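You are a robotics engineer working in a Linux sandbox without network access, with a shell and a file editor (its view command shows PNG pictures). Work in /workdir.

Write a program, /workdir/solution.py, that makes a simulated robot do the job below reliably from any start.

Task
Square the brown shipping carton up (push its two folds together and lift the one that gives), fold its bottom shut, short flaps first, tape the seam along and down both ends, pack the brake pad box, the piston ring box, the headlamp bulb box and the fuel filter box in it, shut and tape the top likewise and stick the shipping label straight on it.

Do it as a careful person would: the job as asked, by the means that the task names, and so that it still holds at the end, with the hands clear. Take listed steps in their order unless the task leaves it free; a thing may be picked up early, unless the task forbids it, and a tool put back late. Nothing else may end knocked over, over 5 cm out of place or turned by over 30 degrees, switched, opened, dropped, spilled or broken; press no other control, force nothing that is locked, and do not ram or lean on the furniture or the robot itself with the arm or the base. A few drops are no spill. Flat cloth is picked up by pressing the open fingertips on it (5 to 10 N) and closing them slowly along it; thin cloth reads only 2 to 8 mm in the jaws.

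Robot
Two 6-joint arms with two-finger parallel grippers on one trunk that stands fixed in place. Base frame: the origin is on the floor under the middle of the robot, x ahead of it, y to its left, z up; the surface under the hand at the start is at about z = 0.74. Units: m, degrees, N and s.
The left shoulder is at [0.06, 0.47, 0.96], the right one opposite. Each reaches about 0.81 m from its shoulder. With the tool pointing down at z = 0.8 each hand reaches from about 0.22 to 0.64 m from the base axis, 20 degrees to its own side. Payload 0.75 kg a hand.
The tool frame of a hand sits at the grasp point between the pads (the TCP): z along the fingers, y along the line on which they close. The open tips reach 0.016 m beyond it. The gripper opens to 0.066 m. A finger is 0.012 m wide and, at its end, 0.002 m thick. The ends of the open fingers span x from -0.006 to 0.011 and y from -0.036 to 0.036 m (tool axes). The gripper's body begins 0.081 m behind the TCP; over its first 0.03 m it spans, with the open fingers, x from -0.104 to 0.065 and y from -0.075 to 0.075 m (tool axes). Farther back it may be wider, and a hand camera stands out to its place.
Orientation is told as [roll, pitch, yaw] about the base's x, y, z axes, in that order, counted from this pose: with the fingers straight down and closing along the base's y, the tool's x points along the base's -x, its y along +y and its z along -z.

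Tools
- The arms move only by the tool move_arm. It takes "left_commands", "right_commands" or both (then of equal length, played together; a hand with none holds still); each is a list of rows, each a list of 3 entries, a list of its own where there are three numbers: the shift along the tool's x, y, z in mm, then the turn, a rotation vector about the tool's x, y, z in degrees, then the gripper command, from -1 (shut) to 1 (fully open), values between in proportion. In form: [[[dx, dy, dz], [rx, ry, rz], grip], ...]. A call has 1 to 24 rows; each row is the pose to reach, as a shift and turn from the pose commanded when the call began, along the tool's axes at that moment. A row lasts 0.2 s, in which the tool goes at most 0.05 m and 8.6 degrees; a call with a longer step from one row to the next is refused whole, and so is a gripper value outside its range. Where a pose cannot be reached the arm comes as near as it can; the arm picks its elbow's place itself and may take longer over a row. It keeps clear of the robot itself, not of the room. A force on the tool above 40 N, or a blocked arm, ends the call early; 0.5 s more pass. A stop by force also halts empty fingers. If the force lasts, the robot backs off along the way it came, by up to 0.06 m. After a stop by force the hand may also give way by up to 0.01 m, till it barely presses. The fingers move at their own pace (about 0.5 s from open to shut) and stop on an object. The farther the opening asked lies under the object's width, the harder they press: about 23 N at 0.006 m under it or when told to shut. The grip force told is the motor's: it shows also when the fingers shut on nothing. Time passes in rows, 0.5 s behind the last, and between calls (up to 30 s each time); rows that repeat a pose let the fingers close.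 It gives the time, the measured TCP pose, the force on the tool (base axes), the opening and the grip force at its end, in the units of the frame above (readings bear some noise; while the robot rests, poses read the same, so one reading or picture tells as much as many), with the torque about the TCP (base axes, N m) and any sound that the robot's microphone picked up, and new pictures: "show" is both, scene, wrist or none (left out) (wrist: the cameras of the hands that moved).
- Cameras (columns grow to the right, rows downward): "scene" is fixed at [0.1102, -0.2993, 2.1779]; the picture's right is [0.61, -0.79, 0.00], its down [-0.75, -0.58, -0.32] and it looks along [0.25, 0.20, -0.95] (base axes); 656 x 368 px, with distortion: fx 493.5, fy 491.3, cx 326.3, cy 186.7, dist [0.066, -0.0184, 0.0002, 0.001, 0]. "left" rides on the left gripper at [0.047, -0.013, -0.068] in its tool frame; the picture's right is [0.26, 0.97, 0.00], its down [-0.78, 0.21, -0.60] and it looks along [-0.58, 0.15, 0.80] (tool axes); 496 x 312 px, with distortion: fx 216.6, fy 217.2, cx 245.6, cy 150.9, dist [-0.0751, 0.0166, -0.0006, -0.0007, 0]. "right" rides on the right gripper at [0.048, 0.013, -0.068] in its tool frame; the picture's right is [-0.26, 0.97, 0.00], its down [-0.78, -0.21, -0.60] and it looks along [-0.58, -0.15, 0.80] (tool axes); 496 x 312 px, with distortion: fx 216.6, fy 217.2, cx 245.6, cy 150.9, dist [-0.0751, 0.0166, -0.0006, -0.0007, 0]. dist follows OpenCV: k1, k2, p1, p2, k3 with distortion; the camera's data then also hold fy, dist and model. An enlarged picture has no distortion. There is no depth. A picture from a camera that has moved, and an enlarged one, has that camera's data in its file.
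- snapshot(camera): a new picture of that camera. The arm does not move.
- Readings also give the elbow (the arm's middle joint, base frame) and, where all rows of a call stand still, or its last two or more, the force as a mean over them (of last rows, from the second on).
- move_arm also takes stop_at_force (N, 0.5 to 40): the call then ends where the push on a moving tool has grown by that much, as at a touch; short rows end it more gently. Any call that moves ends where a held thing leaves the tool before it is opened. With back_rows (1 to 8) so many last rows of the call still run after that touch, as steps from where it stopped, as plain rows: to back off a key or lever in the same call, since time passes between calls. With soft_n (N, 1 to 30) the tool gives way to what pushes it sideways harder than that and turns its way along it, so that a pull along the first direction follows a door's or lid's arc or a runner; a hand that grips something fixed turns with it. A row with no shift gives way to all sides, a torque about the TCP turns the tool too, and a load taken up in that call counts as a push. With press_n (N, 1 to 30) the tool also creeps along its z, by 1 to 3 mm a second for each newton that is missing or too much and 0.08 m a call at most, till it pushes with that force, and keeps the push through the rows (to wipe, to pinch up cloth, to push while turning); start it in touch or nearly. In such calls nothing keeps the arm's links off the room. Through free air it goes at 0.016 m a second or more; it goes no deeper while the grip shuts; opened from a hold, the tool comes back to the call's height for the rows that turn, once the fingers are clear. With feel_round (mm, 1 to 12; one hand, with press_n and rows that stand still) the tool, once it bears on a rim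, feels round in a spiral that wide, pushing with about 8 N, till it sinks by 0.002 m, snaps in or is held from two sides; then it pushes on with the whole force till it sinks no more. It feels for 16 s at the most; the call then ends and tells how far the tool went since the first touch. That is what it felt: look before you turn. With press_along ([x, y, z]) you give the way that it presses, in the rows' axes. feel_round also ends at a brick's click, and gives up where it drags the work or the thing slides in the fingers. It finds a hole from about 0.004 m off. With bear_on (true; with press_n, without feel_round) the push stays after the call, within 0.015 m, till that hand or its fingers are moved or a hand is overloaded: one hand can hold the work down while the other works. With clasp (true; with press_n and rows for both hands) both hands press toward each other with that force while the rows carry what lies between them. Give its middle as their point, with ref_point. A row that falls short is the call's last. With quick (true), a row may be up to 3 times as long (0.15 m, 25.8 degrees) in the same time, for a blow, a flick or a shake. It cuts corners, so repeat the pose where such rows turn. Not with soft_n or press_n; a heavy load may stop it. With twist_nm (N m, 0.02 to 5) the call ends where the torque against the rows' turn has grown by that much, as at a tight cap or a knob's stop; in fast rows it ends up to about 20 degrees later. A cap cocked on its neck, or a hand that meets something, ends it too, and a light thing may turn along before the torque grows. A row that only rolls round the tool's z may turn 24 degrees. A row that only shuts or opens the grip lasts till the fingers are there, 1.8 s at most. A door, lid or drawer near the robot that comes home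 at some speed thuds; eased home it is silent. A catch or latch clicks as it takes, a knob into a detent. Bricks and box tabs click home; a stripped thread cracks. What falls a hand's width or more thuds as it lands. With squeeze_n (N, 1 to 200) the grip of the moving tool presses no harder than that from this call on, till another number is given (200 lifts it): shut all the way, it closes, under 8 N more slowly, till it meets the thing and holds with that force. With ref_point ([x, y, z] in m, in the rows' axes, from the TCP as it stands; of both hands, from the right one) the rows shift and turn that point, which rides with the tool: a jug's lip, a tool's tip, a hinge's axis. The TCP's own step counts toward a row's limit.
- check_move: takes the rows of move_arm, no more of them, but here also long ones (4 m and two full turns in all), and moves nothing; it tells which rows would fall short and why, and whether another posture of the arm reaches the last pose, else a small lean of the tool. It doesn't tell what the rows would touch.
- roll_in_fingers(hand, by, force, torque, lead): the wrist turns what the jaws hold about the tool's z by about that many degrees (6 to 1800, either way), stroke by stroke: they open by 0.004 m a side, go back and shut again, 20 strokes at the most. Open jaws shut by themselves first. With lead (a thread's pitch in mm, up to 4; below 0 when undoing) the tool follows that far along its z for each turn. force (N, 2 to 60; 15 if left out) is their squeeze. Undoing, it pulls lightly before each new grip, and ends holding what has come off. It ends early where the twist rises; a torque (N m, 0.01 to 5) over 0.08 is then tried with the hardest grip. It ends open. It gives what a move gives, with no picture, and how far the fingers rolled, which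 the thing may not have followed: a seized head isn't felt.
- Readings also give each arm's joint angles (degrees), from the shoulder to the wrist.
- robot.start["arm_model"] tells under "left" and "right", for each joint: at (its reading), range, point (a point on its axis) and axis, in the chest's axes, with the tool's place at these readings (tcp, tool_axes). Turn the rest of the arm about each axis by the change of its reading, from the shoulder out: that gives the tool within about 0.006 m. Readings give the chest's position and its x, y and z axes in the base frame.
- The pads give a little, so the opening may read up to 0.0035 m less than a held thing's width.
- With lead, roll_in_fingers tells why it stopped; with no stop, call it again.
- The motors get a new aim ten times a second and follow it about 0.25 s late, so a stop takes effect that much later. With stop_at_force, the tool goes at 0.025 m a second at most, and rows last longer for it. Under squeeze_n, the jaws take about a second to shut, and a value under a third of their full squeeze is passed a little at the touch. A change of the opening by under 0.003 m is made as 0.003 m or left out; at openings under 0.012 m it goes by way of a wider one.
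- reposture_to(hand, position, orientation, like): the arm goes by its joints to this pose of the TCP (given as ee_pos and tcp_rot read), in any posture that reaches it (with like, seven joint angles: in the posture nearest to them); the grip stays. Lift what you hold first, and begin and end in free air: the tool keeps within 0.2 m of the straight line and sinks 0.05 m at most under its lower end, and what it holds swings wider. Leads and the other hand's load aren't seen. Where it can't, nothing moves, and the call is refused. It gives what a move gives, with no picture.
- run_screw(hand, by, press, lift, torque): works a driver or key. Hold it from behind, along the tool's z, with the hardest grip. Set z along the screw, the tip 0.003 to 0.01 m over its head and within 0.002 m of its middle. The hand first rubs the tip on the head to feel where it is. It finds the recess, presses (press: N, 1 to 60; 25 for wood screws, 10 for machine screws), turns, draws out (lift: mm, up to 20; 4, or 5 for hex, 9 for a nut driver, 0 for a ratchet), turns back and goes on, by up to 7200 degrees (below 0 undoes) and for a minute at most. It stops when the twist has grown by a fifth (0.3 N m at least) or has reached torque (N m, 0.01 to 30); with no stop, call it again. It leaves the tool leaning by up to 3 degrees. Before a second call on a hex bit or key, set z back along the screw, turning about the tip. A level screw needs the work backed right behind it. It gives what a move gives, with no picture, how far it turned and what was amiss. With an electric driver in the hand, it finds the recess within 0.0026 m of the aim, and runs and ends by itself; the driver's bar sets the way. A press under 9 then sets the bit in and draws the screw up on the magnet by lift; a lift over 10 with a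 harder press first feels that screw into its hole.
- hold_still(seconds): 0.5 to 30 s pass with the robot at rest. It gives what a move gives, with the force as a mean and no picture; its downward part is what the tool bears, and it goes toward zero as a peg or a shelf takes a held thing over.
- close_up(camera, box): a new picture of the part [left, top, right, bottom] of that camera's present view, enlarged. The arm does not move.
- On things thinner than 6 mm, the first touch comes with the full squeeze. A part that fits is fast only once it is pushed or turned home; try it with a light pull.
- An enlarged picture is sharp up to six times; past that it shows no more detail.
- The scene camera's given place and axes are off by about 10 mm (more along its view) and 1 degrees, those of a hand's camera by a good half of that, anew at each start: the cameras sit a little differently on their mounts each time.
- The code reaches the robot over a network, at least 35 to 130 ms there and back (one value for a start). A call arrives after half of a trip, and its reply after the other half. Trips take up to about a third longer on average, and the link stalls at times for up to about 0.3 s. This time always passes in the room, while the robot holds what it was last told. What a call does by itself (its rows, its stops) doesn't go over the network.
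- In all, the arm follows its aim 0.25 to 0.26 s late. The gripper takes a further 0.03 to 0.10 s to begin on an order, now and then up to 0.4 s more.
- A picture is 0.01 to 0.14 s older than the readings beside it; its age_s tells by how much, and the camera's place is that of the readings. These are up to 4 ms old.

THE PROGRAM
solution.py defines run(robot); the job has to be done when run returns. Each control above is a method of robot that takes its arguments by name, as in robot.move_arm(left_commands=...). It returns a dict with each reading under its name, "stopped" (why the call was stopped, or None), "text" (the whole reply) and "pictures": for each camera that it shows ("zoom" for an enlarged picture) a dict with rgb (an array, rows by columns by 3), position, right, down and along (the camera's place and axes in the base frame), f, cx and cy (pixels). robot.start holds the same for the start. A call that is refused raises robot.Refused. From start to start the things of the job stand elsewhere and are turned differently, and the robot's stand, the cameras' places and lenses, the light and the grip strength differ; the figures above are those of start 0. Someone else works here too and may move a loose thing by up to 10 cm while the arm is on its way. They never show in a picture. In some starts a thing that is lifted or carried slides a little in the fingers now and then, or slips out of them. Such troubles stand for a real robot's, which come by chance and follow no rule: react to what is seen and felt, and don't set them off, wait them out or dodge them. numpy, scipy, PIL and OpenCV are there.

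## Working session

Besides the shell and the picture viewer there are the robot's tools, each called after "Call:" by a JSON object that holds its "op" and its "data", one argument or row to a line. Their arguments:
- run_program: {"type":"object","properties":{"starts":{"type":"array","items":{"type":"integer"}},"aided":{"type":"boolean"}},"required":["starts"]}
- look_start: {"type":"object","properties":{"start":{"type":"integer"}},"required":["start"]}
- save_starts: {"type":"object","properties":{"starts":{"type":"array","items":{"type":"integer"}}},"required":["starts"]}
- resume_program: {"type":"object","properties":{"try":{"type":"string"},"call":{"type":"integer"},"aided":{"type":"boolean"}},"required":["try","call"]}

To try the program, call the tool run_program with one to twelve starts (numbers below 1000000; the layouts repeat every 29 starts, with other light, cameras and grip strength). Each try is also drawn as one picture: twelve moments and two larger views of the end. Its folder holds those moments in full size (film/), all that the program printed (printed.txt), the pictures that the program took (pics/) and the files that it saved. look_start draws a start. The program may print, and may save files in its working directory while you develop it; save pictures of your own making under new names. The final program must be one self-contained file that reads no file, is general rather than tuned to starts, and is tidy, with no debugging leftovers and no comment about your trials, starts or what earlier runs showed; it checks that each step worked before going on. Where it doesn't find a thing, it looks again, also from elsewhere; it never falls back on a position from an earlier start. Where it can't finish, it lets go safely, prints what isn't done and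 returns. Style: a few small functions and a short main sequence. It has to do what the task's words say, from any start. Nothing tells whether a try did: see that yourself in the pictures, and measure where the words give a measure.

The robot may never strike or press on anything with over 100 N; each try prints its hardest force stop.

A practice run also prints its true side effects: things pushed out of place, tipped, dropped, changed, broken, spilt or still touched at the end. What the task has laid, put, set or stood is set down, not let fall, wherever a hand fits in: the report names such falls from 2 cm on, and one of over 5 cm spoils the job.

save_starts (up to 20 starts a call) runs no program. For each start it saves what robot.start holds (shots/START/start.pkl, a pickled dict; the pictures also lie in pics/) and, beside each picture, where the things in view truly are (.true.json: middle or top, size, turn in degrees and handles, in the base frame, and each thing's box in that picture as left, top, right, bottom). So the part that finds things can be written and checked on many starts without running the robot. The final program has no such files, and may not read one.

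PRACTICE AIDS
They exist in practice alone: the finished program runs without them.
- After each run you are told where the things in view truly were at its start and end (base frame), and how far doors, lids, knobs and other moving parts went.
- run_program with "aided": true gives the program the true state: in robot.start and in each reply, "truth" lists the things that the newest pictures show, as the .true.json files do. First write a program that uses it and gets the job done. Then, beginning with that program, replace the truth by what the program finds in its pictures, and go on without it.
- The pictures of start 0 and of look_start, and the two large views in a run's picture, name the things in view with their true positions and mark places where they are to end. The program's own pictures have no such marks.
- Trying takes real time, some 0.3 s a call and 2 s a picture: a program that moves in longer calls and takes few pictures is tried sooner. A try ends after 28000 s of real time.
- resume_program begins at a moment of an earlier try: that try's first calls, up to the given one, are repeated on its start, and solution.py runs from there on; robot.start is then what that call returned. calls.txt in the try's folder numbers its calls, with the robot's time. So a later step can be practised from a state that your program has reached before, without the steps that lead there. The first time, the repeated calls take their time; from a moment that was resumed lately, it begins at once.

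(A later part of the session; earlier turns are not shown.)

```bash
cd /workdir && sed -n 471,940p src/job.py
```

```text
def spanning_seam(job):
    return on_top(job, -0.067, 0.003, 40)


def beside_seam(job):
    return on_top(job, -0.01, -0.062)


def bend_shut(job):
    """Folds both long flaps down with fingertips that stand square enough to grip; the right hand then spans the seam."""
    arms, carton = job.arms, job.carton
    askew = azimuth(carton.point(0, 0, 0) - SHOULDER[LEFT]) + 24  # in line with the forearm the wrist would have to flip

    def hands(angle, off=0.003):
        radius, tilt = np.interp(angle, (50, 90), (0.066, 0.056)), np.interp(angle, (0, 60), (66, 42))
        ways = {LEFT: askew, RIGHT: carton.az + np.interp(angle, (20, 80), (72, 58))}
        return {hand: pose(carton.on_flap(flap, angle, radius, off), lean(ways[hand], tilt)) for hand, flap in LONG_FLAPS.items()}

    def pushes(angle, force):
        return {hand: folding(carton, flap, angle, force) for hand, flap in LONG_FLAPS.items()}

    start = min(*carton.flaps[2:], SPRUNG[LEFT_FLAP])
    angles = sweep(start, 90, 9)
    later = [{**hands(90), RIGHT: frame} for frame in (spanning_seam(job), beside_seam(job))]
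    arms.grip({LEFT: SHUT, RIGHT: SHUT}, 1)
    come_down(job, [hands(start, 0.035), *map(hands, angles), *later], 0.08)
    for angle in angles:
        arms.track(hands(angle), pushes(angle, np.interp(angle - start, (0, 30), (1, 4.5))), firm=False)
    last = hands(90)
    arms.track(last, pushes(90, 10))
    job.expect(flaps=(90, 90, 90, 90))
    arms.wait(4)
    arms.shift({RIGHT: 0.062 * Z}, 0.05)
    arms.grip({RIGHT: OPEN}, 1)
    bear_on(arms, spanning_seam(job), 12)
    arms.move({LEFT: [shifted(last[LEFT], 0.02 * Z), backed(last[LEFT], 0.12)]})


def shut_and_hold(job):
    job.look(replace(job.carton, flaps=SPRUNG), loose=LONG_FLAPS.values())
    bend_shut(job)
    view = next(job.views(*job.carton.bounds(), [LEFT]))
    (carton, merit), (_, against) = (view.carton(replace(job.carton, flaps=(90, 90, 90, left)), reach=0.01) for left in (90, SPRUNG[LEFT_FLAP]))
    if against > merit + 10 or job.arms.pose(RIGHT)[2, 3] > carton.point(0, 0, FACE + 0.016)[2]:
        raise Trouble('a long flap is not down')
    if merit > 6 and apart(carton.level, job.carton.level)[0] < 0.015:
        job.expect(**vars(carton))


def steady(job):
    """Bears on the carton beside the seam with the right hand, so that the gun neither pushes it away nor tips it."""
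    job.arms.grip({RIGHT: SHUT}, 1)
    job.arms.travel(RIGHT, shifted(beside_seam(job), 0.04 * Z))
    bear_on(job.arms, beside_seam(job), 15)


def gun_at(job, along, up, tilt, across=0.0, side=0.0):
    """The left hand's pose for the gun's roller here on the carton, its handle tilted forward and to the left."""
    upright = np.column_stack([-Z, -X, Y])
    return job.carton.frame @ pose(vec(along, across, up), turn(Y, tilt) @ upright @ turn(Y, side)) @ GUN_HELD


def gun_grip(job):
    """The left hand's pose on the lying gun, leant off the carton as far as the hand's width calls for."""
    grip, room = job.gun @ GUN_GRIP, to_gun(job, job.carton.point(0.124, 0.089, 0))
    return turned(grip, grip[:3, 3], job.gun[:3, 0], -np.interp(room, (0.068, 0.096), (15, 0)))


def gun_way(job):
    """From above the gun's place to the carton's left side."""
    grip = gun_grip(job)
    return [shifted(grip, 0.13 * Z + 0.04 * job.gun[:3, 0]), pose(vec(*grip[:2, 3], 1.04), lean(0, 5, 180)),
            gun_at(job, 0.04, 0.1, 10, 0.18)]


def grasp(arms, hand, grip, look, height):
    """Lowers an open hand to a grip, once a look from just above finds the thing between the fingers."""
    for _ in range(3):
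        arms.reach({hand: shifted(grip, height * Z)}, 0.08)
        before, grip = grip, look()
        if np.less(apart(before, grip), (0.006, 5)).all():
            arms.reach({hand: shifted(grip, 0.6 * height * Z)}, 0.08)
            arms.approach({hand: grip})
            return arms.reach({hand: grip})
    raise Trouble('it does not keep its place')


def check_hold(arms, hand, width):
    if abs(arms.opening(hand) - width) > 0.007:
        arms.grip({hand: OPEN})
        raise Trouble('the fingers missed it')


def take_gun(job):
    """Lifts the handle in a light grip, so that it swings to its stop on the hand, and only then grips hard."""
    def look():
        job.gun = first_found('tape gun', 3, [job.sight.wrist(LEFT).gun(place_of(job.gun), (0.04, 0.04))])
        return gun_grip(job)

    arms = job.arms
    find_gun(job, [LEFT])
    arms.grip({LEFT: OPEN}, 1)
    arms.travel(LEFT, shifted(gun_grip(job), 0.12 * Z), gun_grip(job), *gun_way(job))
    grasp(arms, LEFT, look(), look, 0.055)
    arms.grip({LEFT: SHUT}, 7, squeeze_n=10)
    check_hold(arms, LEFT, 0.02)
    way = gun_way(job)
    arms.move({LEFT: [shifted(gun_grip(job), 0.07 * Z + 0.012 * job.gun[:3, 0]), way[0]]}, 0.08)
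    arms.grip({LEFT: SHUT}, 4, squeeze_n=200)
    arms.tool[LEFT] = inv(GUN_HELD)[:3, 3]
    arms.move({LEFT: way[1:]}, 0.12)


def put_gun_back(job):
    arms = job.arms
    if apart(job.gun @ GUN_GRIP, job.gun_home @ GUN_GRIP)[0] > 0.025:  # someone has given it another place
        job.gun_home = job.gun
    job.gun = job.gun_home
    arms.move({LEFT: gun_way(job)[::-1]}, 0.12)
    arms.tool[LEFT] = 0 * Z
    arms.reach({LEFT: shifted(gun_grip(job), 0.004 * Z)}, 0.06)
    arms.grip({LEFT: 0.4})
    arms.move({LEFT: shifted(gun_grip(job), 0.15 * Z)})


def take_hold(job, frame, way, forces):
    """Presses the roller on the card, harder and then to either side, until the tape is heard to take."""
    arms = job.arms
    for aside in np.outer(job.lane + vec(0, 0.016, -0.016), job.carton.frame[:3, 1]):
        arms.relax([LEFT])
        arms.reach({LEFT: shifted(frame, aside - 0.024 * way)}, 0.08, 0.004)
        for force in forces:
            arms.heard = ''
            arms.track({LEFT: shifted(frame, aside)}, {LEFT: force * way})
            if 'rip' in arms.heard:
                return aside, force
        arms.move({LEFT: shifted(frame, aside - 0.024 * way)}, 0.08)
    raise Trouble('the tape did not take')


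def roll_off(job, frames, way, forces, least=0):
    """Lays tape along these poses until the roller runs off the edge of the face that it presses on."""
    arms, way = job.arms, job.carton.frame[:3, :3] @ way
    aside, force = take_hold(job, frames[0], way, forces)
    depths = []
    for frame in frames:
        arms.track({LEFT: shifted(frame, aside)}, {LEFT: max(force + 1.5, least) * way})
        depths.append(-arms.error(LEFT, frame) @ way)
        if depths[-1] > np.median(depths) + 0.014:
            break
    arms.relax([LEFT])


def tape_top(job, end):
    """From the middle of the seam to one end."""
    start, tilts = (0.035, (20, 10)) if end > 0 else (0.045, (10, 0))
    job.arms.reach({LEFT: gun_at(job, start, 0.095, tilts[0])}, 0.1, 0.005)
    frames = [gun_at(job, start + end * gone, FACE + 0.012, np.interp(gone, (0, 0.06), tilts), 0, 1)
              for gone in np.arange(0, 0.18 - end * start, 0.02)]
    roll_off(job, frames, -Z, (5, 8, 10), 10)
    job.arms.move({LEFT: gun_at(job, end * 0.165, 0.05, tilts[1])}, 0.08)


def tape_wall(job, end):
    """Down first and then up over the edge, since the roller may be a finger's width higher or lower than the arm reads."""
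    tilt, side = (58, 3) if end > 0 else (-6, 0)
    job.arms.reach({LEFT: [gun_at(job, end * 0.17, 0.09, 10), gun_at(job, end * 0.17, 0.03, tilt, 0, side)]}, 0.1, 0.005)
    frames = [gun_at(job, end * 0.136, up, tilt, 0, side) for up in (0.022, 0.008, *np.arange(-0.006, 0.11, 0.015))]
    roll_off(job, frames, -end * X, (3, 5.5, 7, 8.5))
    job.arms.move({LEFT: gun_at(job, end * 0.11, 0.105, tilt, 0, side)}, 0.06)


def lay_tape(job):
    """Makes the strokes that are still wanting. The first holds the flaps, and frees the right hand from the seam."""
    arms = job.arms
    try:
        for stroke, end in job.bare:
            stroke(job, end)
            job.expect(taped=True)
            if arms.grips[RIGHT] == OPEN:
                arms.shift({RIGHT: 0.04 * Z})
                steady(job)
    finally:
        if arms.holds(LEFT):
            roller = at(inv(job.carton.frame) @ arms.pose(LEFT), arms.tool[LEFT])
            arms.shift({LEFT: max(0.11 - roller[2], 0) * Z}, 0.08)
            arms.move({LEFT: gun_at(job, roller[0] / 2, 0.11, 0, 0.1)}, 0.1, 25)
            put_gun_back(job)


def seal(job, lane):
    """The gun sits a little differently in each grip, so each try aims at another lane across the seam."""
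    job.lane = lane
    job.attempt(lambda: (steady if job.carton.taped else shut_and_hold)(job), 'hold the long flaps shut')
    job.attempt(lambda: take_gun(job), 'take the tape gun', hands=[LEFT])
    lay_tape(job)
    job.arms.draw_back(RIGHT)


def shows_tape(spots, *views):
    """Glare can give tape the colour of card in one view."""
    return all(any(view.contrast(spot) > 0.07 for view in views) for spot in spots)


def bare_strokes(job):
    """Looks from above and from both ends, every 2 cm, for strokes that have left a place bare."""
    carton = job.look()
    above = job.sight.scene(carton.point(0, 0, FACE), 0.2)
    for hand, end in SIDE.items():
        job.arms.grip({hand: OPEN}, 1)
        job.arms.travel(hand, pose(carton.point(end * 0.24, 0, FACE + 0.05), lean(carton.az + 90 + 90 * end, 0)))
        view = job.sight.wrist(hand)
        if not shows_tape(carton.frame @ [pose(vec(end * along, 0, FACE)) for along in np.arange(0.01, 0.12, 0.02)], view, above):
            yield tape_top, end
        if not shows_tape(carton.frame @ [pose(vec(end * 0.124, 0, FACE - down), turn(Y, 90 * end)) for down in (0.012, 0.03, 0.048)], view):
            yield tape_wall, end


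def is_sealed(job):
    job.bare = [(stroke, end) for end in (1, -1) for stroke in (tape_top, tape_wall)]
    if job.carton.taped:
        job.expect(flaps=(90, 90, 90, 90))
        job.bare = list(bare_strokes(job))
        job.expect(taped=any((tape_top, end) not in job.bare for end in (1, -1)))
    return not job.bare


def shut_and_tape(job):
    lanes = cycle((0.003, 0.012, -0.007))
    spread(job)
    job.until(lambda: is_sealed(job), lambda: seal(job, next(lanes)), 'shut and tape the carton', tries=6)


def clasping(middle, az, roll, tilt, gap=0.0):
    """Both hands on the end walls; fingertips hold only when they stand nearly square to the card."""
    aims = {LEFT: turn(X, -50) @ lean(180, tilt - 6, 180), RIGHT: turn(X, -38) @ lean(0, tilt)}
    return {hand: pose(middle, turn(Z, az) @ turn(X, roll)) @ pose(side * (0.126 + gap) * X, aims[hand]) for hand, side in SIDE.items()}


def lay_down(job):
    """Clasps the taped carton near one side, so that it swings over when lifted, and lays it down open end first."""
    arms, az, first = job.arms, job.carton.az, job.carton.point(0, 0.06, 0.004)
    goal = Carton(0.44, at(job.gun, GUN_HANDLE)[1] - 0.32, 90, lying=True, based=True)
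    shift = vec(0.39, goal.y, first[2]) - first
    way = [(first, az, 0, 72)] * 2
    way += [(first + share * shift + 0.02 * Z, az + share * (90 - az), 0, 72 + 14 * share) for share in (0, 0.3, 0.6, 1)]
    way += [(vec(x, goal.y, TABLE + height), 90, roll, tilt) for x, height, roll, tilt in (
        (0.405, 0.175, 18, 86), (0.42, 0.192, 36, 86), (0.43, 0.205, 52, 86), (0.44, 0.215, 62, 86),
        (0.44, 0.185, 62, 84), (0.44, 0.16, 62, 80), (0.44, 0.147, 62, 80), (0.44, 0.142, 62, 80))]
    arms.grip({LEFT: SHUT, RIGHT: SHUT}, 1)
    come_down(job, [clasping(*way[0], 0.025), *(clasping(*step) for step in way)], 0.09)
    arms.move(clasping(*way[0]), 0.04)
    for step in way:
        arms.track(clasping(*step), {hand: -9 * side * heading(step[1]) for hand, side in SIDE.items()})
    arms.move(clasping(*way[-1]), 0.05)
    arms.shift({hand: vec(0, 0.02 * side, 0.008) for hand, side in SIDE.items()}, 0.05)
    arms.move(lifted(clasping(*way[-1][:3], 60, 0.04), 0.1))
    job.carton = goal
    job.expect()


def tip_over(job):
    before, tumbled = job.carton, Carton(0.46, job.carton.y, 90, based=True)
    turned_only = replace(before, x=0.46, az=90)
    job.until(lambda: job.look(before, tumbled, turned_only).based, lambda: lay_down(job), 'tip the carton over')
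    job.place = work_place(job.gun, 0.555)


def berth(job, name):
    """Where a box is to stand: three lengthwise in a row and the last across them, clear of the short flaps' swing."""
    across, up, az = {BRAKE: (-0.04, 0, 0), RING: (0.04, 0, 0), BULB: (0, 0, 0), FILTER: (0, GOODS[BULB][2], 90)}[name]
    return job.carton.frame @ pose(vec(0, across, FLOOR + up + GOODS[name][2] / 2), turn(Z, az))


def placing(job, name):
    """The hand's pose at a box's berth, leant off the flaps and toward the shoulder, and its hold on the box."""
    box = berth(job, name)
    across = at(inv(job.carton.frame), box[:3, 3])[1]
    top = (GOODS[name][2] / 2 - 0.017) * Z
    if name == FILTER:
        hold = pose(top, lean(0, 0))
        return within_reach(RIGHT, box @ pose(0 * Z, turn(Z, 180)) @ hold), hold
    hold = pose(top, lean(0, 15))
    return within_reach(RIGHT, box @ pose(abs(across) / 6 * Z, turn(X, 350 * across)) @ hold), hold


def over_flaps(frame):
    return shifted(frame, (TABLE + 0.255 - frame[2, 3]) * Z)


def pick(job, name, destination, hold):
    def effort(box):
        grip = shifted(box @ hold, 0.03 * Z)
        return 20 * apart(grip, within_reach(RIGHT, grip))[1] + norm(postures(RIGHT, grip)[0] - postures(RIGHT, destination)[0])

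    def look():
        seen = first_found(name, 2.5, [job.sight.wrist(RIGHT).box(name, box[2, 3] - GOODS[name][2] / 2)])
        job.goods[name] = pose(seen[:3, 3], box[:3, :3] @ turn(Z, wrapped(azimuth(seen[:3, 0]) - azimuth(box[:3, 0]), 180)))
        return job.goods[name] @ hold

    arms, box = job.arms, min((job.goods[name] @ pose(0 * Z, turn(Z, az)) for az in (0, 180)), key=effort)
    arms.grip({RIGHT: OPEN}, 1)
    arms.travel(RIGHT, shifted(box @ hold, 0.09 * Z), box @ hold)
    grasp(arms, RIGHT, box @ hold, look, 0.04)
    arms.grip({RIGHT: SHUT}, 5)
    check_hold(arms, RIGHT, GOODS[name][1])
    arms.move({RIGHT: [shifted(arms.goal(RIGHT), 0.06 * Z), over_flaps(arms.goal(RIGHT))]})


def lower_into(job, frame, short):
    """Comes down into the carton, to a little short of a pose, and gives the way out."""
    above = shifted(over_flaps(frame), 0.012 * heading(job.carton.az))
    job.arms.travel(RIGHT, above, frame)
    job.arms.reach({RIGHT: [blend(above, frame, 0.7), shifted(frame, short * Z)]}, 0.1)
    return [shifted(frame, 0.03 * Z), above]


def part_boxes(job):
    """Opens the fingers between the two flat boxes, which slides them to the walls."""
    arms, frame = job.arms, job.carton.frame @ pose((FLOOR + 0.008) * Z, lean(0, 15))
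    arms.grip({RIGHT: SHUT}, 1)
    way_out = lower_into(job, frame, 0.03)
    arms.reach({RIGHT: frame}, 0.05)
    for width in (0.02, 0.032, 0.043, 0.02):
        arms.grip({RIGHT: opened(width)}, 1)
    arms.move({RIGHT: way_out})
    job.look()


def put_in(job, name):
    if name == BULB:
        part_boxes(job)
    pick(job, name, *placing(job, name))
    with suppress(Trouble):
        job.confirm()
    arms, frame = job.arms, placing(job, name)[0]
    way_out = lower_into(job, frame, 0.015)
    arms.move({RIGHT: shifted(frame, -0.003 * Z)}, 0.04)
    arms.grip({RIGHT: opened(GOODS[name][1] + 0.014)})
    arms.move({RIGHT: way_out})
    job.goods[name] = berth(job, name)


def inside(job, frame):
    return box_distance(frame[:3, 3], job.carton.level, vec(0.11, 0.08, 1)) < 0


def look_at_box(job, name, place, az, distance):
    floor = BOARD if box_distance(place[:3, 3], *job.board) < 0 else TABLE
    if inside(job, place):
        floor, distance = berth(job, name)[2, 3] - GOODS[name][2] / 2, 0.21
    target = vec(*place[:2, 3], floor + 0.02)
    return job.peer(RIGHT, target, lean(azimuth(target - SHOULDER[RIGHT]) + az, 0), distance).box(name, floor)


def box_sightings(job, name):
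    """Looks for a box where it should be, where less proof will do, then on the board, in the carton and between them."""
    board, carton = job.board[0], job.carton.level
    for az in (-20, 30):
        if name in job.goods:
            box, merit = look_at_box(job, name, job.goods[name], az, 0.13)
            yield box, merit * (2 if merit and apart(box, job.goods[name])[0] < 0.025 else 1)
        for place in (board, carton, pose((board + carton)[:3, 3] / 2)):
            hint, merit = look_at_box(job, name, place, az, 0.24)
            if merit > 1.5 and hint[1, 3] < job.carton.y + 0.13:
                yield look_at_box(job, name, hint, az, 0.13)


def packed(job, name):
    job.look()
    job.goods[name] = first_found(name, 4, box_sightings(job, name))
    return inside(job, job.goods[name])


def pack(job):
    for name in GOODS:
        job.until(lambda: packed(job, name), lambda: put_in(job, name), f'pack the {name}', tries=4)


def label_hand(job, hang):
    """The left hand's pose when the label's free end touches the left flap and the rest stands at this angle."""
    end = job.carton.point(-LABEL[0] / 2, 0.038, FACE + 0.003)
    toward = heading(job.carton.az) * np.cos(np.radians(hang)) + Z * np.sin(np.radians(hang))
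    return pose(end + (LABEL[0] - 0.012) * toward, lean(job.carton.az - 180, 46, -90))


def take_label(job):
    """Pinches the edge that stands out from the feeder, and brings the label over the carton from its far end."""
    guess = place_of(job.gun_home @ pose(GUN_HANDLE + (0.155, 0.164, 0)))
    views = job.views(pose(vec(*guess[:2], FEEDER)), vec(0.1, 0.1, 0.01))
    label = first_found('label', 5, (view.label(FEEDER, guess, (0.11, 0.11)) for view in views))
    label = first_found('label', 5, [job.peer(LEFT, label[:3, 3], lean(0, 30, -90), 0.13).label(FEEDER, place_of(label), (0.03, 0.03))])
    arms, along = job.arms, label[:3, 0]
    pinch, over = label @ pose(vec(0.012 - LABEL[0] / 2, 0, -0.002), lean(0, 68, -90)), shifted(label_hand(job, 40), 0.03 * Z)
    before = shifted(pinch, 0.008 * Z - 0.036 * along)
    way = [shifted(pinch, vec(*rise)) for rise in ((-0.02, 0, 0.04), (-0.04, 0, 0.14))]
    way += [pose(blend(way[-1], over, share)[:3, 3], lean((job.carton.az - 180) * share, 68 - 22 * share, -90)) for share in np.linspace(0.1, 1, 10)]
    arms.grip({LEFT: 0.3}, 1)
    arms.travel(LEFT, shifted(before, 0.08 * Z), before, pinch, *way, label_hand(job, 0))
    arms.reach({LEFT: before})
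    arms.reach({LEFT: pinch}, 0.05)
    arms.grip({LEFT: SHUT}, 4)
    arms.move({LEFT: way[:2]}, 0.05)
    arms.move({LEFT: way[2:]})
    arms.reach({LEFT: over})


def stick_label(job):
    """Lays the label down from its free end, holds it there while the left hand lets go, and presses it on."""
    arms = job.arms
    take_label(job)
    for hang in (40, 30, 20, 10, 0):
        arms.track({LEFT: label_hand(job, hang)})
    arms.grip({RIGHT: SHUT}, 1)
    above = pose(job.carton.point(-0.035, 0.038, FACE + 0.06), lean(job.carton.az + 58, 42))
    arms.travel(RIGHT, above)
    bear_on(arms, on_top(job, -0.035, 0.038, tilt=40), 8)
    arms.grip({LEFT: -0.7})
    last = label_hand(job, 0)
    arms.move({LEFT: [shifted(last, 0.022 * heading(job.carton.az) + 0.008 * Z),
                      pose(job.carton.point(0.08, 0.08, FACE + 0.08), lean(job.carton.az - 160, 35, -65))]}, 0.04)
    for along in (0, 0.04):
        arms.shift({RIGHT: 0.015 * Z})
        bear_on(arms, on_top(job, along, 0.038, tilt=40), 8)
    arms.withdraw()


def is_labelled(job):
    carton = job.look()
    middle = carton.frame @ pose(vec(0, 0.038, FACE))
    label, merit = job.sight.scene(middle[:3, 3], 0.2).label(middle[2, 3], place_of(middle), (0.04, 0.04))
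    if merit > 13 and abs(wrapped(place_of(label)[2] - carton.az, 180)) > 8:
        raise Trouble('the label has stuck askew')
    return merit > 13


def put_label_on(job):
    job.until(lambda: is_labelled(job), lambda: stick_label(job), 'stick the label on')


STEPS = (('find the things', survey),
         ('square the carton up', square_up),
         ('stand it bottom up', stand_up),
         ('spread the long bottom flaps', spread),
         ('fold the short bottom flaps', fold_short_flaps),
         ('shut and tape the bottom', shut_and_tape),
         ('tip it over', tip_over),
         ('stand it top up', stand_up),
         ('spread the long top flaps', spread),
         ('pack the four boxes', pack),
         ('fold the short top flaps', fold_short_flaps),
         ('shut and tape the top', shut_and_tape),
         ('stick the label on', put_label_on))


def run(robot):
    job = Job(robot)
    for done, (_, step) in enumerate(STEPS):
        try:
            step(job)
        except Trouble as trouble:
            job.arms.withdraw()
            print(f'Stopped: {trouble}. Not done:', ', '.join(what for what, _ in STEPS[done:]))
            return
    print('The carton is packed, taped and labelled.')
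```

```bash
cd /workdir && cp -r src src_c15 && ./b.py && wc -l solution.py && cat b.py | head -60
```

```text
2028 solution.py
#!/usr/bin/env python3
"""Builds solution.py for development: b.py [-r RUN:START:STEP[:LAST],...] [-l LAST] [-v step,step] [-c CHUNK] [-s] [-x extra.py]"""
import argparse, glob, pickle, base64, os
a = argparse.ArgumentParser(); a.add_argument('-r'); a.add_argument('-l', type=int, default=99); a.add_argument('-v', default='none'); a.add_argument('-c', type=int, default=24)
a.add_argument('-s', action='store_true'); a.add_argument('-p', action='store_true'); a.add_argument('-x'); a.add_argument('-o', default='solution.py'); a = a.parse_args()
R = lambda f: open('/workdir/src/' + f).read() if os.path.exists('/workdir/src/' + f) else ''
head = f'\nVERBOSE, CHUNK, LAST, SAVE, USE_TRUTH = {a.v.split(",")!r}, {a.c}, {a.l}, {a.s}, {not a.p}\n'
if a.r:
    states = []
    for spec in a.r.split(','):
        n, st, k, *last = spec.split(':'); d = glob.glob(f"/workdir/runs/{int(n):03d}_start{st}")[0]; f = open(d + '/state.pkl', 'rb'); got = None
        while True:
            try: s = pickle.load(f)
            except EOFError: break
            if s['k'] == int(k): got = s
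        got['last'] = int(last[0]) if last else int(k); states.append(got); print('resume', os.path.basename(d), 'call', got['n'])
    head += 'STATE = ' + repr(base64.b64encode(pickle.dumps(states))) + '\n'
open('/workdir/' + a.o, 'w').write(R('core.py') + R('things.py') + R('see.py') + R('job.py') + head + R('dev.py') + (open(a.x).read() if a.x else ''))
```

Call:
{"op": "run_program", "data": {
  "starts": [146,156,158,162,163,164,165],
  "aided": true
}}

```text
start 146: the program ran to its end; ended at 1484 s after 967 calls; force stops 0; side effects: none; picture: runs/158_start146/film.png
truly, at the start (base frame, m): brake pad box middle [0.54, -0.304, 0.764], turned -94.0 degrees; brown shipping carton inside top [0.365, 0.11, 0.828], turned -99.0 degrees; piston ring box middle [0.44, -0.305, 0.76], turned -87.0 degrees; headlamp bulb box middle [0.541, -0.454, 0.769], turned -89.0 degrees; fuel filter box middle [0.441, -0.455, 0.768], turned -92.0 degrees; shipping label middle [0.498, 0.51, 0.824], turned -89.0 degrees; brown shipping carton left bottom flap middle [0.325, 0.152, 0.749], turned to 0.0 degrees (shut 90.0, open 0.0); brown shipping carton front bottom flap middle [0.316, 0.118, 0.742], turned to 0.0 degrees (shut 90.0, open 0.0); brown shipping carton left wall middle [0.414, 0.138, 0.749], turned to 2.0 degrees (shut 90.0, open 0.0); brown shipping carton back bottom flap middle [0.291, -0.05, 0.752], turned to 0.0 degrees (shut 90.0, open 0.0); brown shipping carton back wall middle [0.383, -0.064, 0.752], turned to 178.0 degrees (shut 90.0, open 0.0); brown shipping carton left top flap middle [0.503, 0.125, 0.749], turned to 0.0 degrees (shut 90.0, open 0.0); brown shipping carton front top flap middle [0.502, 0.09, 0.742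], turned to 0.0 degrees (shut 90.0, open 0.0); brown shipping carton back top flap middle [0.476, -0.078, 0.752], turned to 0.0 degrees (shut 90.0, open 0.0); red tape gun middle [0.438, 0.363, 0.778], turned 1.0 degrees; spares board middle [0.491, -0.389, 0.75], turned -180.0 degrees
truly, at the end (base frame, m): brown shipping carton middle [0.435, -0.045, 0.792], turned -137.0 degrees; shipping label middle [0.353, 0.047, 0.846], turned 133.0 degrees; brown shipping carton front top flap middle [0.405, -0.013, 0.843], turned to 90.2 degrees (shut 90.0, open 0.0); brown shipping carton left top flap middle [0.431, 0.069, 0.839], turned to 90.2 degrees (shut 90.0, open 0.0); brown shipping carton back top flap middle [0.341, 0.046, 0.843], turned to 90.2 degrees (shut 90.0, open 0.0); brown shipping carton right top flap middle [0.315, -0.037, 0.839], turned to 90.1 degrees (shut 90.0, open 0.0); brown shipping carton left wall middle [0.462, 0.1, 0.792], turned to 87.8 degrees (shut 90.0, open 0.0); brown shipping carton right wall middle [0.284, -0.067, 0.792], turned to 87.8 degrees (shut 90.0, open 0.0); brown shipping carton back wall middle [0.311, 0.077, 0.792], turned to 92.2 degrees (shut 90.0, open 0.0); brown shipping carton right bottom flap middle [0.315, -0.037, 0.745], turned to 89.7 degrees (shut 90.0, open 0.0); red tape gun middle [0.442, 0.364, 0.778], turned 2.0 degrees; carton leaflet middle [0.795, 0.061, 0.873], turned -100.0 degrees; tape board middle [0.439, 0.427, 0.75], turned -89.0 degrees; spares board middle [0.491, -0.39, 0.75], turned -180.0 degrees
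truly, parts that move: brown shipping carton left bottom flap turns from 90 (shut) to 0 (open) degrees: 0 at the start, 0 to 152 on the way, 89.8 at the end; brown shipping carton front bottom flap turns from 90 (shut) to 0 (open) degrees: 0 at the start, -44.8 to 90.3 on the way, 90 at the end; brown shipping carton left wall turns from 90 (shut) to 0 (open) degrees: 2 at the start, 2 to 135 on the way, 87.8 at the end; brown shipping carton back bottom flap turns from 90 (shut) to 0 (open) degrees: 0 at the start, -43.5 to 90.3 on the way, 90 at the end; brown shipping carton back wall turns from 90 (shut) to 0 (open) degrees: 178 at the start, 45 to 178 on the way, 92.2 at the end; brown shipping carton left top flap turns from 90 (shut) to 0 (open) degrees: 0 at the start, 0 to 151.6 on the way, 90.2 at the end; brown shipping carton front top flap turns from 90 (shut) to 0 (open) degrees: 0 at the start, -45.8 to 90.3 on the way, 90.2 at the end; brown shipping carton back top flap turns from 90 (shut) to 0 (open) degrees: 0 at the start, -45.1 to 90.3 on the way, 90.2 at the end

start 156: the program ran to its end; ended at 1800 s after 1116 calls; force stops 0; side effects: none; picture: runs/158_start156/film.png
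truly, at the start (base frame, m): brake pad box middle [0.664, -0.362, 0.764], turned -178.0 degrees; brown shipping carton inside top [0.387, 0.086, 0.828], turned -85.0 degrees; piston ring box middle [0.653, -0.262, 0.76], turned -171.0 degrees; headlamp bulb box middle [0.515, -0.378, 0.769], turned -173.0 degrees; fuel filter box middle [0.504, -0.279, 0.768], turned -176.0 degrees; shipping label middle [0.505, 0.572, 0.824], turned -90.0 degrees; brown shipping carton left bottom flap middle [0.339, 0.117, 0.749], turned to 0.0 degrees (shut 90.0, open 0.0); brown shipping carton left wall middle [0.428, 0.125, 0.749], turned to 2.0 degrees (shut 90.0, open 0.0); brown shipping carton front bottom flap middle [0.338, 0.081, 0.742], turned to 0.0 degrees (shut 90.0, open 0.0); brown shipping carton left top flap middle [0.518, 0.133, 0.749], turned to 0.0 degrees (shut 90.0, open 0.0); orange work t-shirt middle [0.482, -0.693, 0.788], its own corners (two of the hem, then the upper outer ends) [[0.482, -0.564, 0.754], [0.507, -0.701, 0.746], [0.36, -0.59, 0.745], [0.547, -0.614, 0.745]], the middle of its top edge [0.453, -0.822, 0.749], 13% lying open; brown shipping carton front top flap middle [0.525, 0.099, 0.742], turned to 0.0 degrees (shut 90.0, open 0.0); laundry basket middle [0.465, -0.695, 0.782], turned -90.0 degrees; red tape gun middle [0.443, 0.426, 0.778], turned 0.0 degrees; brown shipping carton back bottom flap middle [0.354, -0.088, 0.752], turned to 0.0 degrees (shut 90.0, open 0.0); brown shipping carton back wall middle [0.447, -0.079, 0.752], turned to 178.0 degrees (shut 90.0, open 0.0)
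truly, at the end (base frame, m): brown shipping carton middle [0.435, -0.047, 0.792], turned -136.0 degrees; shipping label middle [0.346, 0.04, 0.846], turned 134.0 degrees
truly, parts that move: brown shipping carton left bottom flap turns from 90 (shut) to 0 (open) degrees: 0 at the start, 0 to 152.4 on the way, 89.8 at the end; brown shipping carton left wall turns from 90 (shut) to 0 (open) degrees: 2 at the start, 2 to 135 on the way, 87.8 at the end; brown shipping carton front bottom flap turns from 90 (shut) to 0 (open) degrees: 0 at the start, -42.2 to 90.3 on the way, 90 at the end; brown shipping carton left top flap turns from 90 (shut) to 0 (open) degrees: 0 at the start, 0 to 152.2 on the way, 90.6 at the end; brown shipping carton front top flap turns from 90 (shut) to 0 (open) degrees: 0 at the start, -44.4 to 90.3 on the way, 90.2 at the end; brown shipping carton back bottom flap turns from 90 (shut) to 0 (open) degrees: 0 at the start, -44.2 to 90.3 on the way, 90 at the end; brown shipping carton back wall turns from 90 (shut) to 0 (open) degrees: 178 at the start, 45 to 178 on the way, 92.2 at the end; brown shipping carton back top flap turns from 90 (shut) to 0 (open) degrees: 0 at the start, -45.6 to 90.3 on the way, 89.4 at the end

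start 158: the program ran to its end; ended at 1668 s after 1055 calls; force stops 0; side effects: none; picture: runs/158_start158/film.png
truly, at the start (base frame, m): brake pad box middle [0.389, -0.589, 0.764], turned 86.0 degrees; brown shipping carton inside top [0.358, -0.017, 0.828], turned -90.0 degrees; piston ring box middle [0.489, -0.589, 0.76], turned 93.0 degrees; headlamp bulb box middle [0.39, -0.439, 0.769], turned 91.0 degrees; fuel filter box middle [0.49, -0.439, 0.768], turned 88.0 degrees; shipping label middle [0.499, 0.373, 0.824], turned -90.0 degrees; brown shipping carton left bottom flap middle [0.313, 0.018, 0.749], turned to 0.0 degrees (shut 90.0, open 0.0); brown shipping carton front bottom flap middle [0.309, -0.017, 0.742], turned to 0.0 degrees (shut 90.0, open 0.0); brown shipping carton left wall middle [0.403, 0.018, 0.749], turned to 2.0 degrees (shut 90.0, open 0.0); brown shipping carton left top flap middle [0.493, 0.018, 0.749], turned to 0.0 degrees (shut 90.0, open 0.0); brown shipping carton back bottom flap middle [0.309, -0.187, 0.752], turned to 0.0 degrees (shut 90.0, open 0.0); orange work t-shirt middle [0.482, -0.893, 0.788], its own corners (two of the hem, then the upper outer ends) [[0.481, -0.765, 0.754], [0.507, -0.901, 0.746], [0.36, -0.79, 0.745], [0.547, -0.814, 0.745]], the middle of its top edge [0.453, -1.022, 0.749], 13% lying open; laundry basket middle [0.465, -0.895, 0.782], turned -90.0 degrees; brown shipping carton front top flap middle [0.497, -0.017, 0.742], turned to 0.0 degrees (shut 90.0, open 0.0); brown shipping carton back wall middle [0.403, -0.187, 0.752], turned to 178.0 degrees (shut 90.0, open 0.0); red tape gun middle [0.438, 0.226, 0.778], turned 0.0 degrees
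truly, at the end (base frame, m): brown shipping carton middle [0.401, -0.094, 0.792], turned -144.0 degrees; shipping label middle [0.322, 0.003, 0.845], turned 126.0 degrees; brown shipping carton front top flap middle [0.375, -0.059, 0.843], turned to 90.2 degrees (shut 90.0, open 0.0); carton leaflet middle [0.718, -0.155, 0.873], turned -96.0 degrees; brown shipping carton left top flap middle [0.411, 0.019, 0.839], turned to 90.5 degrees (shut 90.0, open 0.0); brown shipping carton back top flap middle [0.318, 0.007, 0.843], turned to 90.3 degrees (shut 90.0, open 0.0); brown shipping carton left wall middle [0.445, 0.046, 0.792], turned to 87.8 degrees (shut 90.0, open 0.0); brown shipping carton right top flap middle [0.282, -0.072, 0.839], turned to 90.6 degrees (shut 90.0, open 0.0); brown shipping carton back wall middle [0.293, 0.042, 0.792], turned to 92.2 degrees (shut 90.0, open 0.0); red tape gun middle [0.449, 0.231, 0.778], turned -2.0 degrees; brown shipping carton right wall middle [0.249, -0.099, 0.792], turned to 87.8 degrees (shut 90.0, open 0.0); tape board middle [0.439, 0.291, 0.75], turned -90.0 degrees; label feeder middle [0.525, 0.373, 0.786], turned -90.0 degrees; spares board middle [0.44, -0.504, 0.75], turned 0.0 degrees
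truly, parts that move: brown shipping carton left bottom flap turns from 90 (shut) to 0 (open) degrees: 0 at the start, 0 to 152.3 on the way, 89.8 at the end; brown shipping carton front bottom flap turns from 90 (shut) to 0 (open) degrees: 0 at the start, -46.6 to 90.3 on the way, 90 at the end; brown shipping carton left wall turns from 90 (shut) to 0 (open) degrees: 2 at the start, 2 to 135 on the way, 87.8 at the end; brown shipping carton left top flap turns from 90 (shut) to 0 (open) degrees: 0 at the start, 0 to 151.8 on the way, 90.5 at the end; brown shipping carton back bottom flap turns from 90 (shut) to 0 (open) degrees: 0 at the start, -44.2 to 90.3 on the way, 90 at the end; brown shipping carton front top flap turns from 90 (shut) to 0 (open) degrees: 0 at the start, -45.7 to 90.3 on the way, 90.2 at the end; brown shipping carton back wall turns from 90 (shut) to 0 (open) degrees: 178 at the start, 45 to 178 on the way, 92.2 at the end; brown shipping carton back top flap turns from 90 (shut) to 0 (open) degrees: 0 at the start, -46.7 to 90.3 on the way, 90.3 at the end

start 162: the program ran to its end; ended at 1540 s after 993 calls; force stops 0; side effects: none; picture: runs/158_start162/film.png
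truly, at the start (base frame, m): brake pad box middle [0.406, -0.43, 0.764], turned 56.0 degrees; brown shipping carton inside top [0.426, 0.155, 0.828], turned -94.0 degrees; piston ring box middle [0.492, -0.48, 0.76], turned 63.0 degrees; headlamp bulb box middle [0.481, -0.3, 0.769], turned 61.0 degrees; fuel filter box middle [0.568, -0.35, 0.768], turned 58.0 degrees; shipping label middle [0.539, 0.524, 0.824], turned -90.0 degrees; brown shipping carton left bottom flap middle [0.383, 0.193, 0.749], turned to 0.0 degrees (shut 90.0, open 0.0); brown shipping carton front bottom flap middle [0.377, 0.159, 0.742], turned to 0.0 degrees (shut 90.0, open 0.0); brown shipping carton left wall middle [0.473, 0.187, 0.749], turned to 2.0 degrees (shut 90.0, open 0.0); brown shipping carton right bottom flap middle [0.366, -0.046, 0.745], turned to -0.0 degrees (shut 90.0, open 0.0); brown shipping carton right wall middle [0.455, -0.053, 0.745], turned to 2.0 degrees (shut 90.0, open 0.0); brown shipping carton back bottom flap middle [0.364, -0.011, 0.752], turned to 0.0 degrees (shut 90.0, open 0.0); brown shipping carton back wall middle [0.458, -0.018, 0.752], turned to 178.0 degrees (shut 90.0, open 0.0); red tape gun middle [0.477, 0.377, 0.778], turned 0.0 degrees; brown shipping carton left top flap middle [0.562, 0.18, 0.749], turned to 0.0 degrees (shut 90.0, open 0.0); brown shipping carton front top flap middle [0.564, 0.145, 0.742], turned to 0.0 degrees (shut 90.0, open 0.0)
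truly, at the end (base frame, m): brown shipping carton middle [0.443, -0.049, 0.792], turned -136.0 degrees; shipping label middle [0.356, 0.04, 0.846], turned 134.0 degrees; brown shipping carton left top flap middle [0.439, 0.065, 0.839], turned to 90.7 degrees (shut 90.0, open 0.0); brown shipping carton back top flap middle [0.349, 0.041, 0.843], turned to 90.1 degrees (shut 90.0, open 0.0); brown shipping carton front top flap middle [0.414, -0.018, 0.843], turned to 90.2 degrees (shut 90.0, open 0.0); brown shipping carton left wall middle [0.469, 0.096, 0.792], turned to 87.8 degrees (shut 90.0, open 0.0); brown shipping carton back wall middle [0.319, 0.072, 0.792], turned to 92.2 degrees (shut 90.0, open 0.0); brown shipping carton right top flap middle [0.323, -0.042, 0.839], turned to 90.3 degrees (shut 90.0, open 0.0); brown shipping carton back bottom flap middle [0.349, 0.041, 0.742], turned to 90.0 degrees (shut 90.0, open 0.0); red tape gun middle [0.481, 0.378, 0.778], turned 1.0 degrees; brown shipping carton right wall middle [0.293, -0.073, 0.792], turned to 87.8 degrees (shut 90.0, open 0.0); tape board middle [0.479, 0.442, 0.75], turned -90.0 degrees
truly, parts that move: brown shipping carton left bottom flap turns from 90 (shut) to 0 (open) degrees: 0 at the start, 0 to 152.6 on the way, 89.8 at the end; brown shipping carton front bottom flap turns from 90 (shut) to 0 (open) degrees: 0 at the start, -43.2 to 90.3 on the way, 90 at the end; brown shipping carton left wall turns from 90 (shut) to 0 (open) degrees: 2 at the start, 2 to 135 on the way, 87.8 at the end; brown shipping carton right bottom flap turns from 90 (shut) to 0 (open) degrees: -0 at the start, -6 to 150.7 on the way, 89.8 at the end; brown shipping carton right wall turns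 from 90 (shut) to 0 (open) degrees: 2 at the start, 2 to 135 on the way, 87.8 at the end; brown shipping carton back bottom flap turns from 90 (shut) to 0 (open) degrees: 0 at the start, -46.2 to 90.3 on the way, 90 at the end; brown shipping carton back wall turns from 90 (shut) to 0 (open) degrees: 178 at the start, 45 to 178 on the way, 92.2 at the end; brown shipping carton left top flap turns from 90 (shut) to 0 (open) degrees: 0 at the start, 0 to 152.1 on the way, 90.7 at the end

start 163: the program ran to its end; ended at 1912 s after 1217 calls; force stops 0; side effects: none; picture: runs/158_start163/film.png
truly, at the start (base frame, m): brake pad box middle [0.539, -0.56, 0.764], turned 148.0 degrees; brown shipping carton inside top [0.389, 0.007, 0.828], turned -100.0 degrees; piston ring box middle [0.585, -0.472, 0.76], turned 155.0 degrees; headlamp bulb box middle [0.406, -0.49, 0.769], turned 153.0 degrees; fuel filter box middle [0.452, -0.402, 0.768], turned 150.0 degrees; shipping label middle [0.503, 0.402, 0.824], turned -92.0 degrees; brown shipping carton left bottom flap middle [0.35, 0.05, 0.749], turned to 0.0 degrees (shut 90.0, open 0.0); brown shipping carton front bottom flap middle [0.34, 0.016, 0.742], turned to 0.0 degrees (shut 90.0, open 0.0); brown shipping carton left wall middle [0.439, 0.034, 0.749], turned to 2.0 degrees (shut 90.0, open 0.0); brown shipping carton back bottom flap middle [0.31, -0.151, 0.752], turned to 0.0 degrees (shut 90.0, open 0.0); brown shipping carton right wall middle [0.396, -0.203, 0.745], turned to 2.0 degrees (shut 90.0, open 0.0); brown shipping carton back wall middle [0.402, -0.168, 0.752], turned to 178.0 degrees (shut 90.0, open 0.0); brown shipping carton right bottom flap middle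 [0.308, -0.187, 0.745], turned to -0.0 degrees (shut 90.0, open 0.0); brown shipping carton right top flap middle [0.485, -0.219, 0.745], turned to -0.0 degrees (shut 90.0, open 0.0); brown shipping carton back top flap middle [0.495, -0.185, 0.752], turned to 0.0 degrees (shut 90.0, open 0.0); brown shipping carton left top flap middle [0.527, 0.018, 0.749], turned to 0.0 degrees (shut 90.0, open 0.0)
truly, at the end (base frame, m): brown shipping carton middle [0.433, -0.052, 0.792], turned -138.0 degrees; shipping label middle [0.347, 0.04, 0.846], turned 131.0 degrees; brown shipping carton back top flap middle [0.341, 0.041, 0.843], turned to 89.4 degrees (shut 90.0, open 0.0); brown shipping carton front top flap middle [0.404, -0.02, 0.843], turned to 90.2 degrees (shut 90.0, open 0.0); brown shipping carton left wall middle [0.462, 0.092, 0.792], turned to 87.8 degrees (shut 90.0, open 0.0); brown shipping carton right top flap middle [0.313, -0.041, 0.839], turned to 90.8 degrees (shut 90.0, open 0.0); brown shipping carton back wall middle [0.312, 0.073, 0.792], turned to 92.2 degrees (shut 90.0, open 0.0); red tape gun middle [0.445, 0.254, 0.778], turned -4.0 degrees; brown shipping carton right wall middle [0.282, -0.072, 0.792], turned to 87.8 degrees (shut 90.0, open 0.0); tape board middle [0.44, 0.322, 0.75], turned -92.0 degrees; brown shipping carton front bottom flap middle [0.404, -0.02, 0.742], turned to 90.0 degrees (shut 90.0, open 0.0); label feeder middle [0.53, 0.401, 0.786], turned -92.0 degrees
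truly, parts that move: brown shipping carton left bottom flap turns from 90 (shut) to 0 (open) degrees: 0 at the start, 0 to 151.9 on the way, 89.8 at the end; brown shipping carton front bottom flap turns from 90 (shut) to 0 (open) degrees: 0 at the start, -45.7 to 90.3 on the way, 90 at the end; brown shipping carton left wall turns from 90 (shut) to 0 (open) degrees: 2 at the start, 2 to 135 on the way, 87.8 at the end; brown shipping carton back bottom flap turns from 90 (shut) to 0 (open) degrees: 0 at the start, -41.4 to 90.3 on the way, 90 at the end; brown shipping carton right wall turns from 90 (shut) to 0 (open) degrees: 2 at the start, 2 to 135 on the way, 87.8 at the end; brown shipping carton back wall turns from 90 (shut) to 0 (open) degrees: 178 at the start, 45 to 178 on the way, 92.2 at the end; brown shipping carton right bottom flap turns from 90 (shut) to 0 (open) degrees: -0 at the start, -6 to 152.2 on the way, 89.8 at the end; brown shipping carton right top flap turns from 90 (shut) to 0 (open) degrees: -0 at the start, -6.9 to 152.5 on the way, 90.8 at the end

start 164: the program ran to its end; ended at 1457 s after 852 calls; force stops 5, the hardest at 43 N; side effects: none; picture: runs/158_start164/film.png
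truly, at the start (base frame, m): brown shipping carton middle [0.42, 0.025, 0.742], turned -90.0 degrees; brake pad box middle [0.667, -0.485, 0.764], turned -172.0 degrees; brown shipping carton inside top [0.375, 0.025, 0.828], turned -90.0 degrees; piston ring box middle [0.647, -0.387, 0.76], turned -165.0 degrees; headlamp bulb box middle [0.52, -0.515, 0.769], turned -167.0 degrees; fuel filter box middle [0.5, -0.417, 0.768], turned -170.0 degrees; shipping label middle [0.505, 0.422, 0.824], turned -90.0 degrees; brown shipping carton left bottom flap middle [0.33, 0.06, 0.749], turned to 0.0 degrees (shut 90.0, open 0.0); brown shipping carton front bottom flap middle [0.326, 0.025, 0.742], turned to 0.0 degrees (shut 90.0, open 0.0); brown shipping carton left wall middle [0.42, 0.06, 0.749], turned to 2.0 degrees (shut 90.0, open 0.0); brown shipping carton left top flap middle [0.51, 0.06, 0.749], turned to 0.0 degrees (shut 90.0, open 0.0); brown shipping carton front top flap middle [0.514, 0.025, 0.742], turned to 0.0 degrees (shut 90.0, open 0.0); brown shipping carton back bottom flap middle [0.326, -0.145, 0.752], turned to 0.0 degrees (shut 90.0, open 0.0); brown shipping carton back wall middle [0.42, -0.145, 0.752], turned to 178.0 degrees (shut 90.0, open 0.0); red tape gun middle [0.444, 0.275, 0.778], turned 0.0 degrees; brown shipping carton back top flap middle [0.514, -0.145, 0.752], turned to 0.0 degrees (shut 90.0, open 0.0)
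truly, at the end (base frame, m): brown shipping carton middle [0.41, -0.004, 0.876], turned -173.0 degrees; brake pad box middle [0.667, -0.485, 0.764], turned -172.0 degrees; brown shipping carton inside top [0.421, -0.09, 0.921], turned -173.0 degrees; piston ring box middle [0.647, -0.387, 0.76], turned -165.0 degrees; headlamp bulb box middle [0.52, -0.515, 0.769], turned -167.0 degrees; fuel filter box middle [0.5, -0.417, 0.768], turned -170.0 degrees; shipping label middle [0.505, 0.422, 0.824], turned -90.0 degrees; brown shipping carton left wall middle [0.544, -0.075, 0.876], turned to 91.4 degrees (shut 90.0, open 0.0); brown shipping carton left bottom flap middle [0.501, -0.082, 0.923], turned to 90.0 degrees (shut 90.0, open 0.0); brown shipping carton right wall middle [0.302, -0.105, 0.876], turned to 91.4 degrees (shut 90.0, open 0.0); brown shipping carton right bottom flap middle [0.345, -0.098, 0.923], turned to 90.0 degrees (shut 90.0, open 0.0); carton leaflet middle [0.772, -0.07, 0.873], turned -90.0 degrees; brown shipping carton left top flap middle [0.543, -0.075, 0.786], turned to 1.3 degrees (shut 90.0, open 0.0); brown shipping carton front bottom flap middle [0.415, -0.047, 0.928], turned to 88.7 degrees (shut 90.0, open 0.0); red tape gun middle [0.576, 0.117, 0.791], turned -89.0 degrees; brown shipping carton back bottom flap middle [0.43, -0.133, 0.926], turned to 90.3 degrees (shut 90.0, open 0.0)
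truly, parts that move: brown shipping carton left bottom flap turns from 90 (shut) to 0 (open) degrees: 0 at the start, 0 to 151.7 on the way, 90 at the end; brown shipping carton front bottom flap turns from 90 (shut) to 0 (open) degrees: 0 at the start, -45.6 to 90.3 on the way, 88.7 at the end; brown shipping carton left wall turns from 90 (shut) to 0 (open) degrees: 2 at the start, 2 to 135 on the way, 91.4 at the end; brown shipping carton left top flap turns from 90 (shut) to 0 (open) degrees: 0 at the start, 0 to 1.4 on the way, 1.3 at the end; brown shipping carton front top flap turns from 90 (shut) to 0 (open) degrees: 0 at the start, -11.4 to 3.3 on the way, -0.2 at the end; brown shipping carton back bottom flap turns from 90 (shut) to 0 (open) degrees: 0 at the start, -44.7 to 90.3 on the way, 90.3 at the end; brown shipping carton back wall turns from 90 (shut) to 0 (open) degrees: 178 at the start, 45 to 178 on the way, 88.6 at the end; brown shipping carton back top flap turns from 90 (shut) to 0 (open) degrees: 0 at the start, -1.9 to 2.5 on the way, 2.3 at the end

start 165: the program ran to its end; ended at 1516 s after 984 calls; force stops 0; side effects: none; picture: runs/158_start165/film.png
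truly, at the start (base frame, m): brake pad box middle [0.405, -0.295, 0.764], turned -4.0 degrees; brown shipping carton inside top [0.425, 0.075, 0.828], turned -90.0 degrees; piston ring box middle [0.405, -0.395, 0.76], turned 3.0 degrees; headlamp bulb box middle [0.555, -0.295, 0.769], turned 1.0 degrees; fuel filter box middle [0.555, -0.395, 0.768], turned -2.0 degrees; shipping label middle [0.555, 0.472, 0.824], turned -90.0 degrees; brown shipping carton left bottom flap middle [0.38, 0.11, 0.749], turned to 0.0 degrees (shut 90.0, open 0.0); brown shipping carton front bottom flap middle [0.376, 0.075, 0.742], turned to 0.0 degrees (shut 90.0, open 0.0); brown shipping carton back bottom flap middle [0.376, -0.095, 0.752], turned to 0.0 degrees (shut 90.0, open 0.0); brown shipping carton left wall middle [0.47, 0.11, 0.749], turned to 2.0 degrees (shut 90.0, open 0.0); brown shipping carton back wall middle [0.47, -0.095, 0.752], turned to 178.0 degrees (shut 90.0, open 0.0); brown shipping carton left top flap middle [0.56, 0.11, 0.749], turned to 0.0 degrees (shut 90.0, open 0.0); red tape gun middle [0.494, 0.325, 0.778], turned 0.0 degrees; brown shipping carton front top flap middle [0.564, 0.075, 0.742], turned to 0.0 degrees (shut 90.0, open 0.0); brown shipping carton back top flap middle [0.564, -0.095, 0.752], turned to 0.0 degrees (shut 90.0, open 0.0); spares board middle [0.49, -0.345, 0.75], turned -90.0 degrees
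truly, at the end (base frame, m): brown shipping carton middle [0.439, -0.045, 0.792], turned -135.0 degrees; shipping label middle [0.352, 0.046, 0.845], turned 135.0 degrees; brown shipping carton left top flap middle [0.433, 0.069, 0.839], turned to 90.3 degrees (shut 90.0, open 0.0); brown shipping carton back top flap middle [0.343, 0.044, 0.843], turned to 90.3 degrees (shut 90.0, open 0.0); brown shipping carton front top flap middle [0.409, -0.014, 0.843], turned to 90.2 degrees (shut 90.0, open 0.0); brown shipping carton left wall middle [0.462, 0.101, 0.792], turned to 87.8 degrees (shut 90.0, open 0.0); brown shipping carton back wall middle [0.312, 0.074, 0.792], turned to 92.2 degrees (shut 90.0, open 0.0); brown shipping carton right top flap middle [0.319, -0.04, 0.839], turned to 90.3 degrees (shut 90.0, open 0.0); red tape gun middle [0.5, 0.326, 0.778], turned 2.0 degrees; brown shipping carton back bottom flap middle [0.343, 0.044, 0.742], turned to 90.0 degrees (shut 90.0, open 0.0); brown shipping carton right wall middle [0.289, -0.071, 0.792], turned to 87.8 degrees (shut 90.0, open 0.0); tape board middle [0.495, 0.39, 0.75], turned -90.0 degrees
truly, parts that move: brown shipping carton left bottom flap turns from 90 (shut) to 0 (open) degrees: 0 at the start, 0 to 152.2 on the way, 89.8 at the end; brown shipping carton front bottom flap turns from 90 (shut) to 0 (open) degrees: 0 at the start, -46 to 90.3 on the way, 90 at the end; brown shipping carton back bottom flap turns from 90 (shut) to 0 (open) degrees: 0 at the start, -43.6 to 90.3 on the way, 90 at the end; brown shipping carton left wall turns from 90 (shut) to 0 (open) degrees: 2 at the start, 2 to 135 on the way, 87.8 at the end; brown shipping carton back wall turns from 90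 (shut) to 0 (open) degrees: 178 at the start, 45 to 178 on the way, 92.2 at the end; brown shipping carton left top flap turns from 90 (shut) to 0 (open) degrees: 0 at the start, 0 to 151.8 on the way, 90.3 at the end; brown shipping carton front top flap turns from 90 (shut) to 0 (open) degrees: 0 at the start, -46.2 to 90.3 on the way, 90.2 at the end; brown shipping carton back top flap turns from 90 (shut) to 0 (open) degrees: 0 at the start, -45.4 to 90.3 on the way, 90.3 at the end
```

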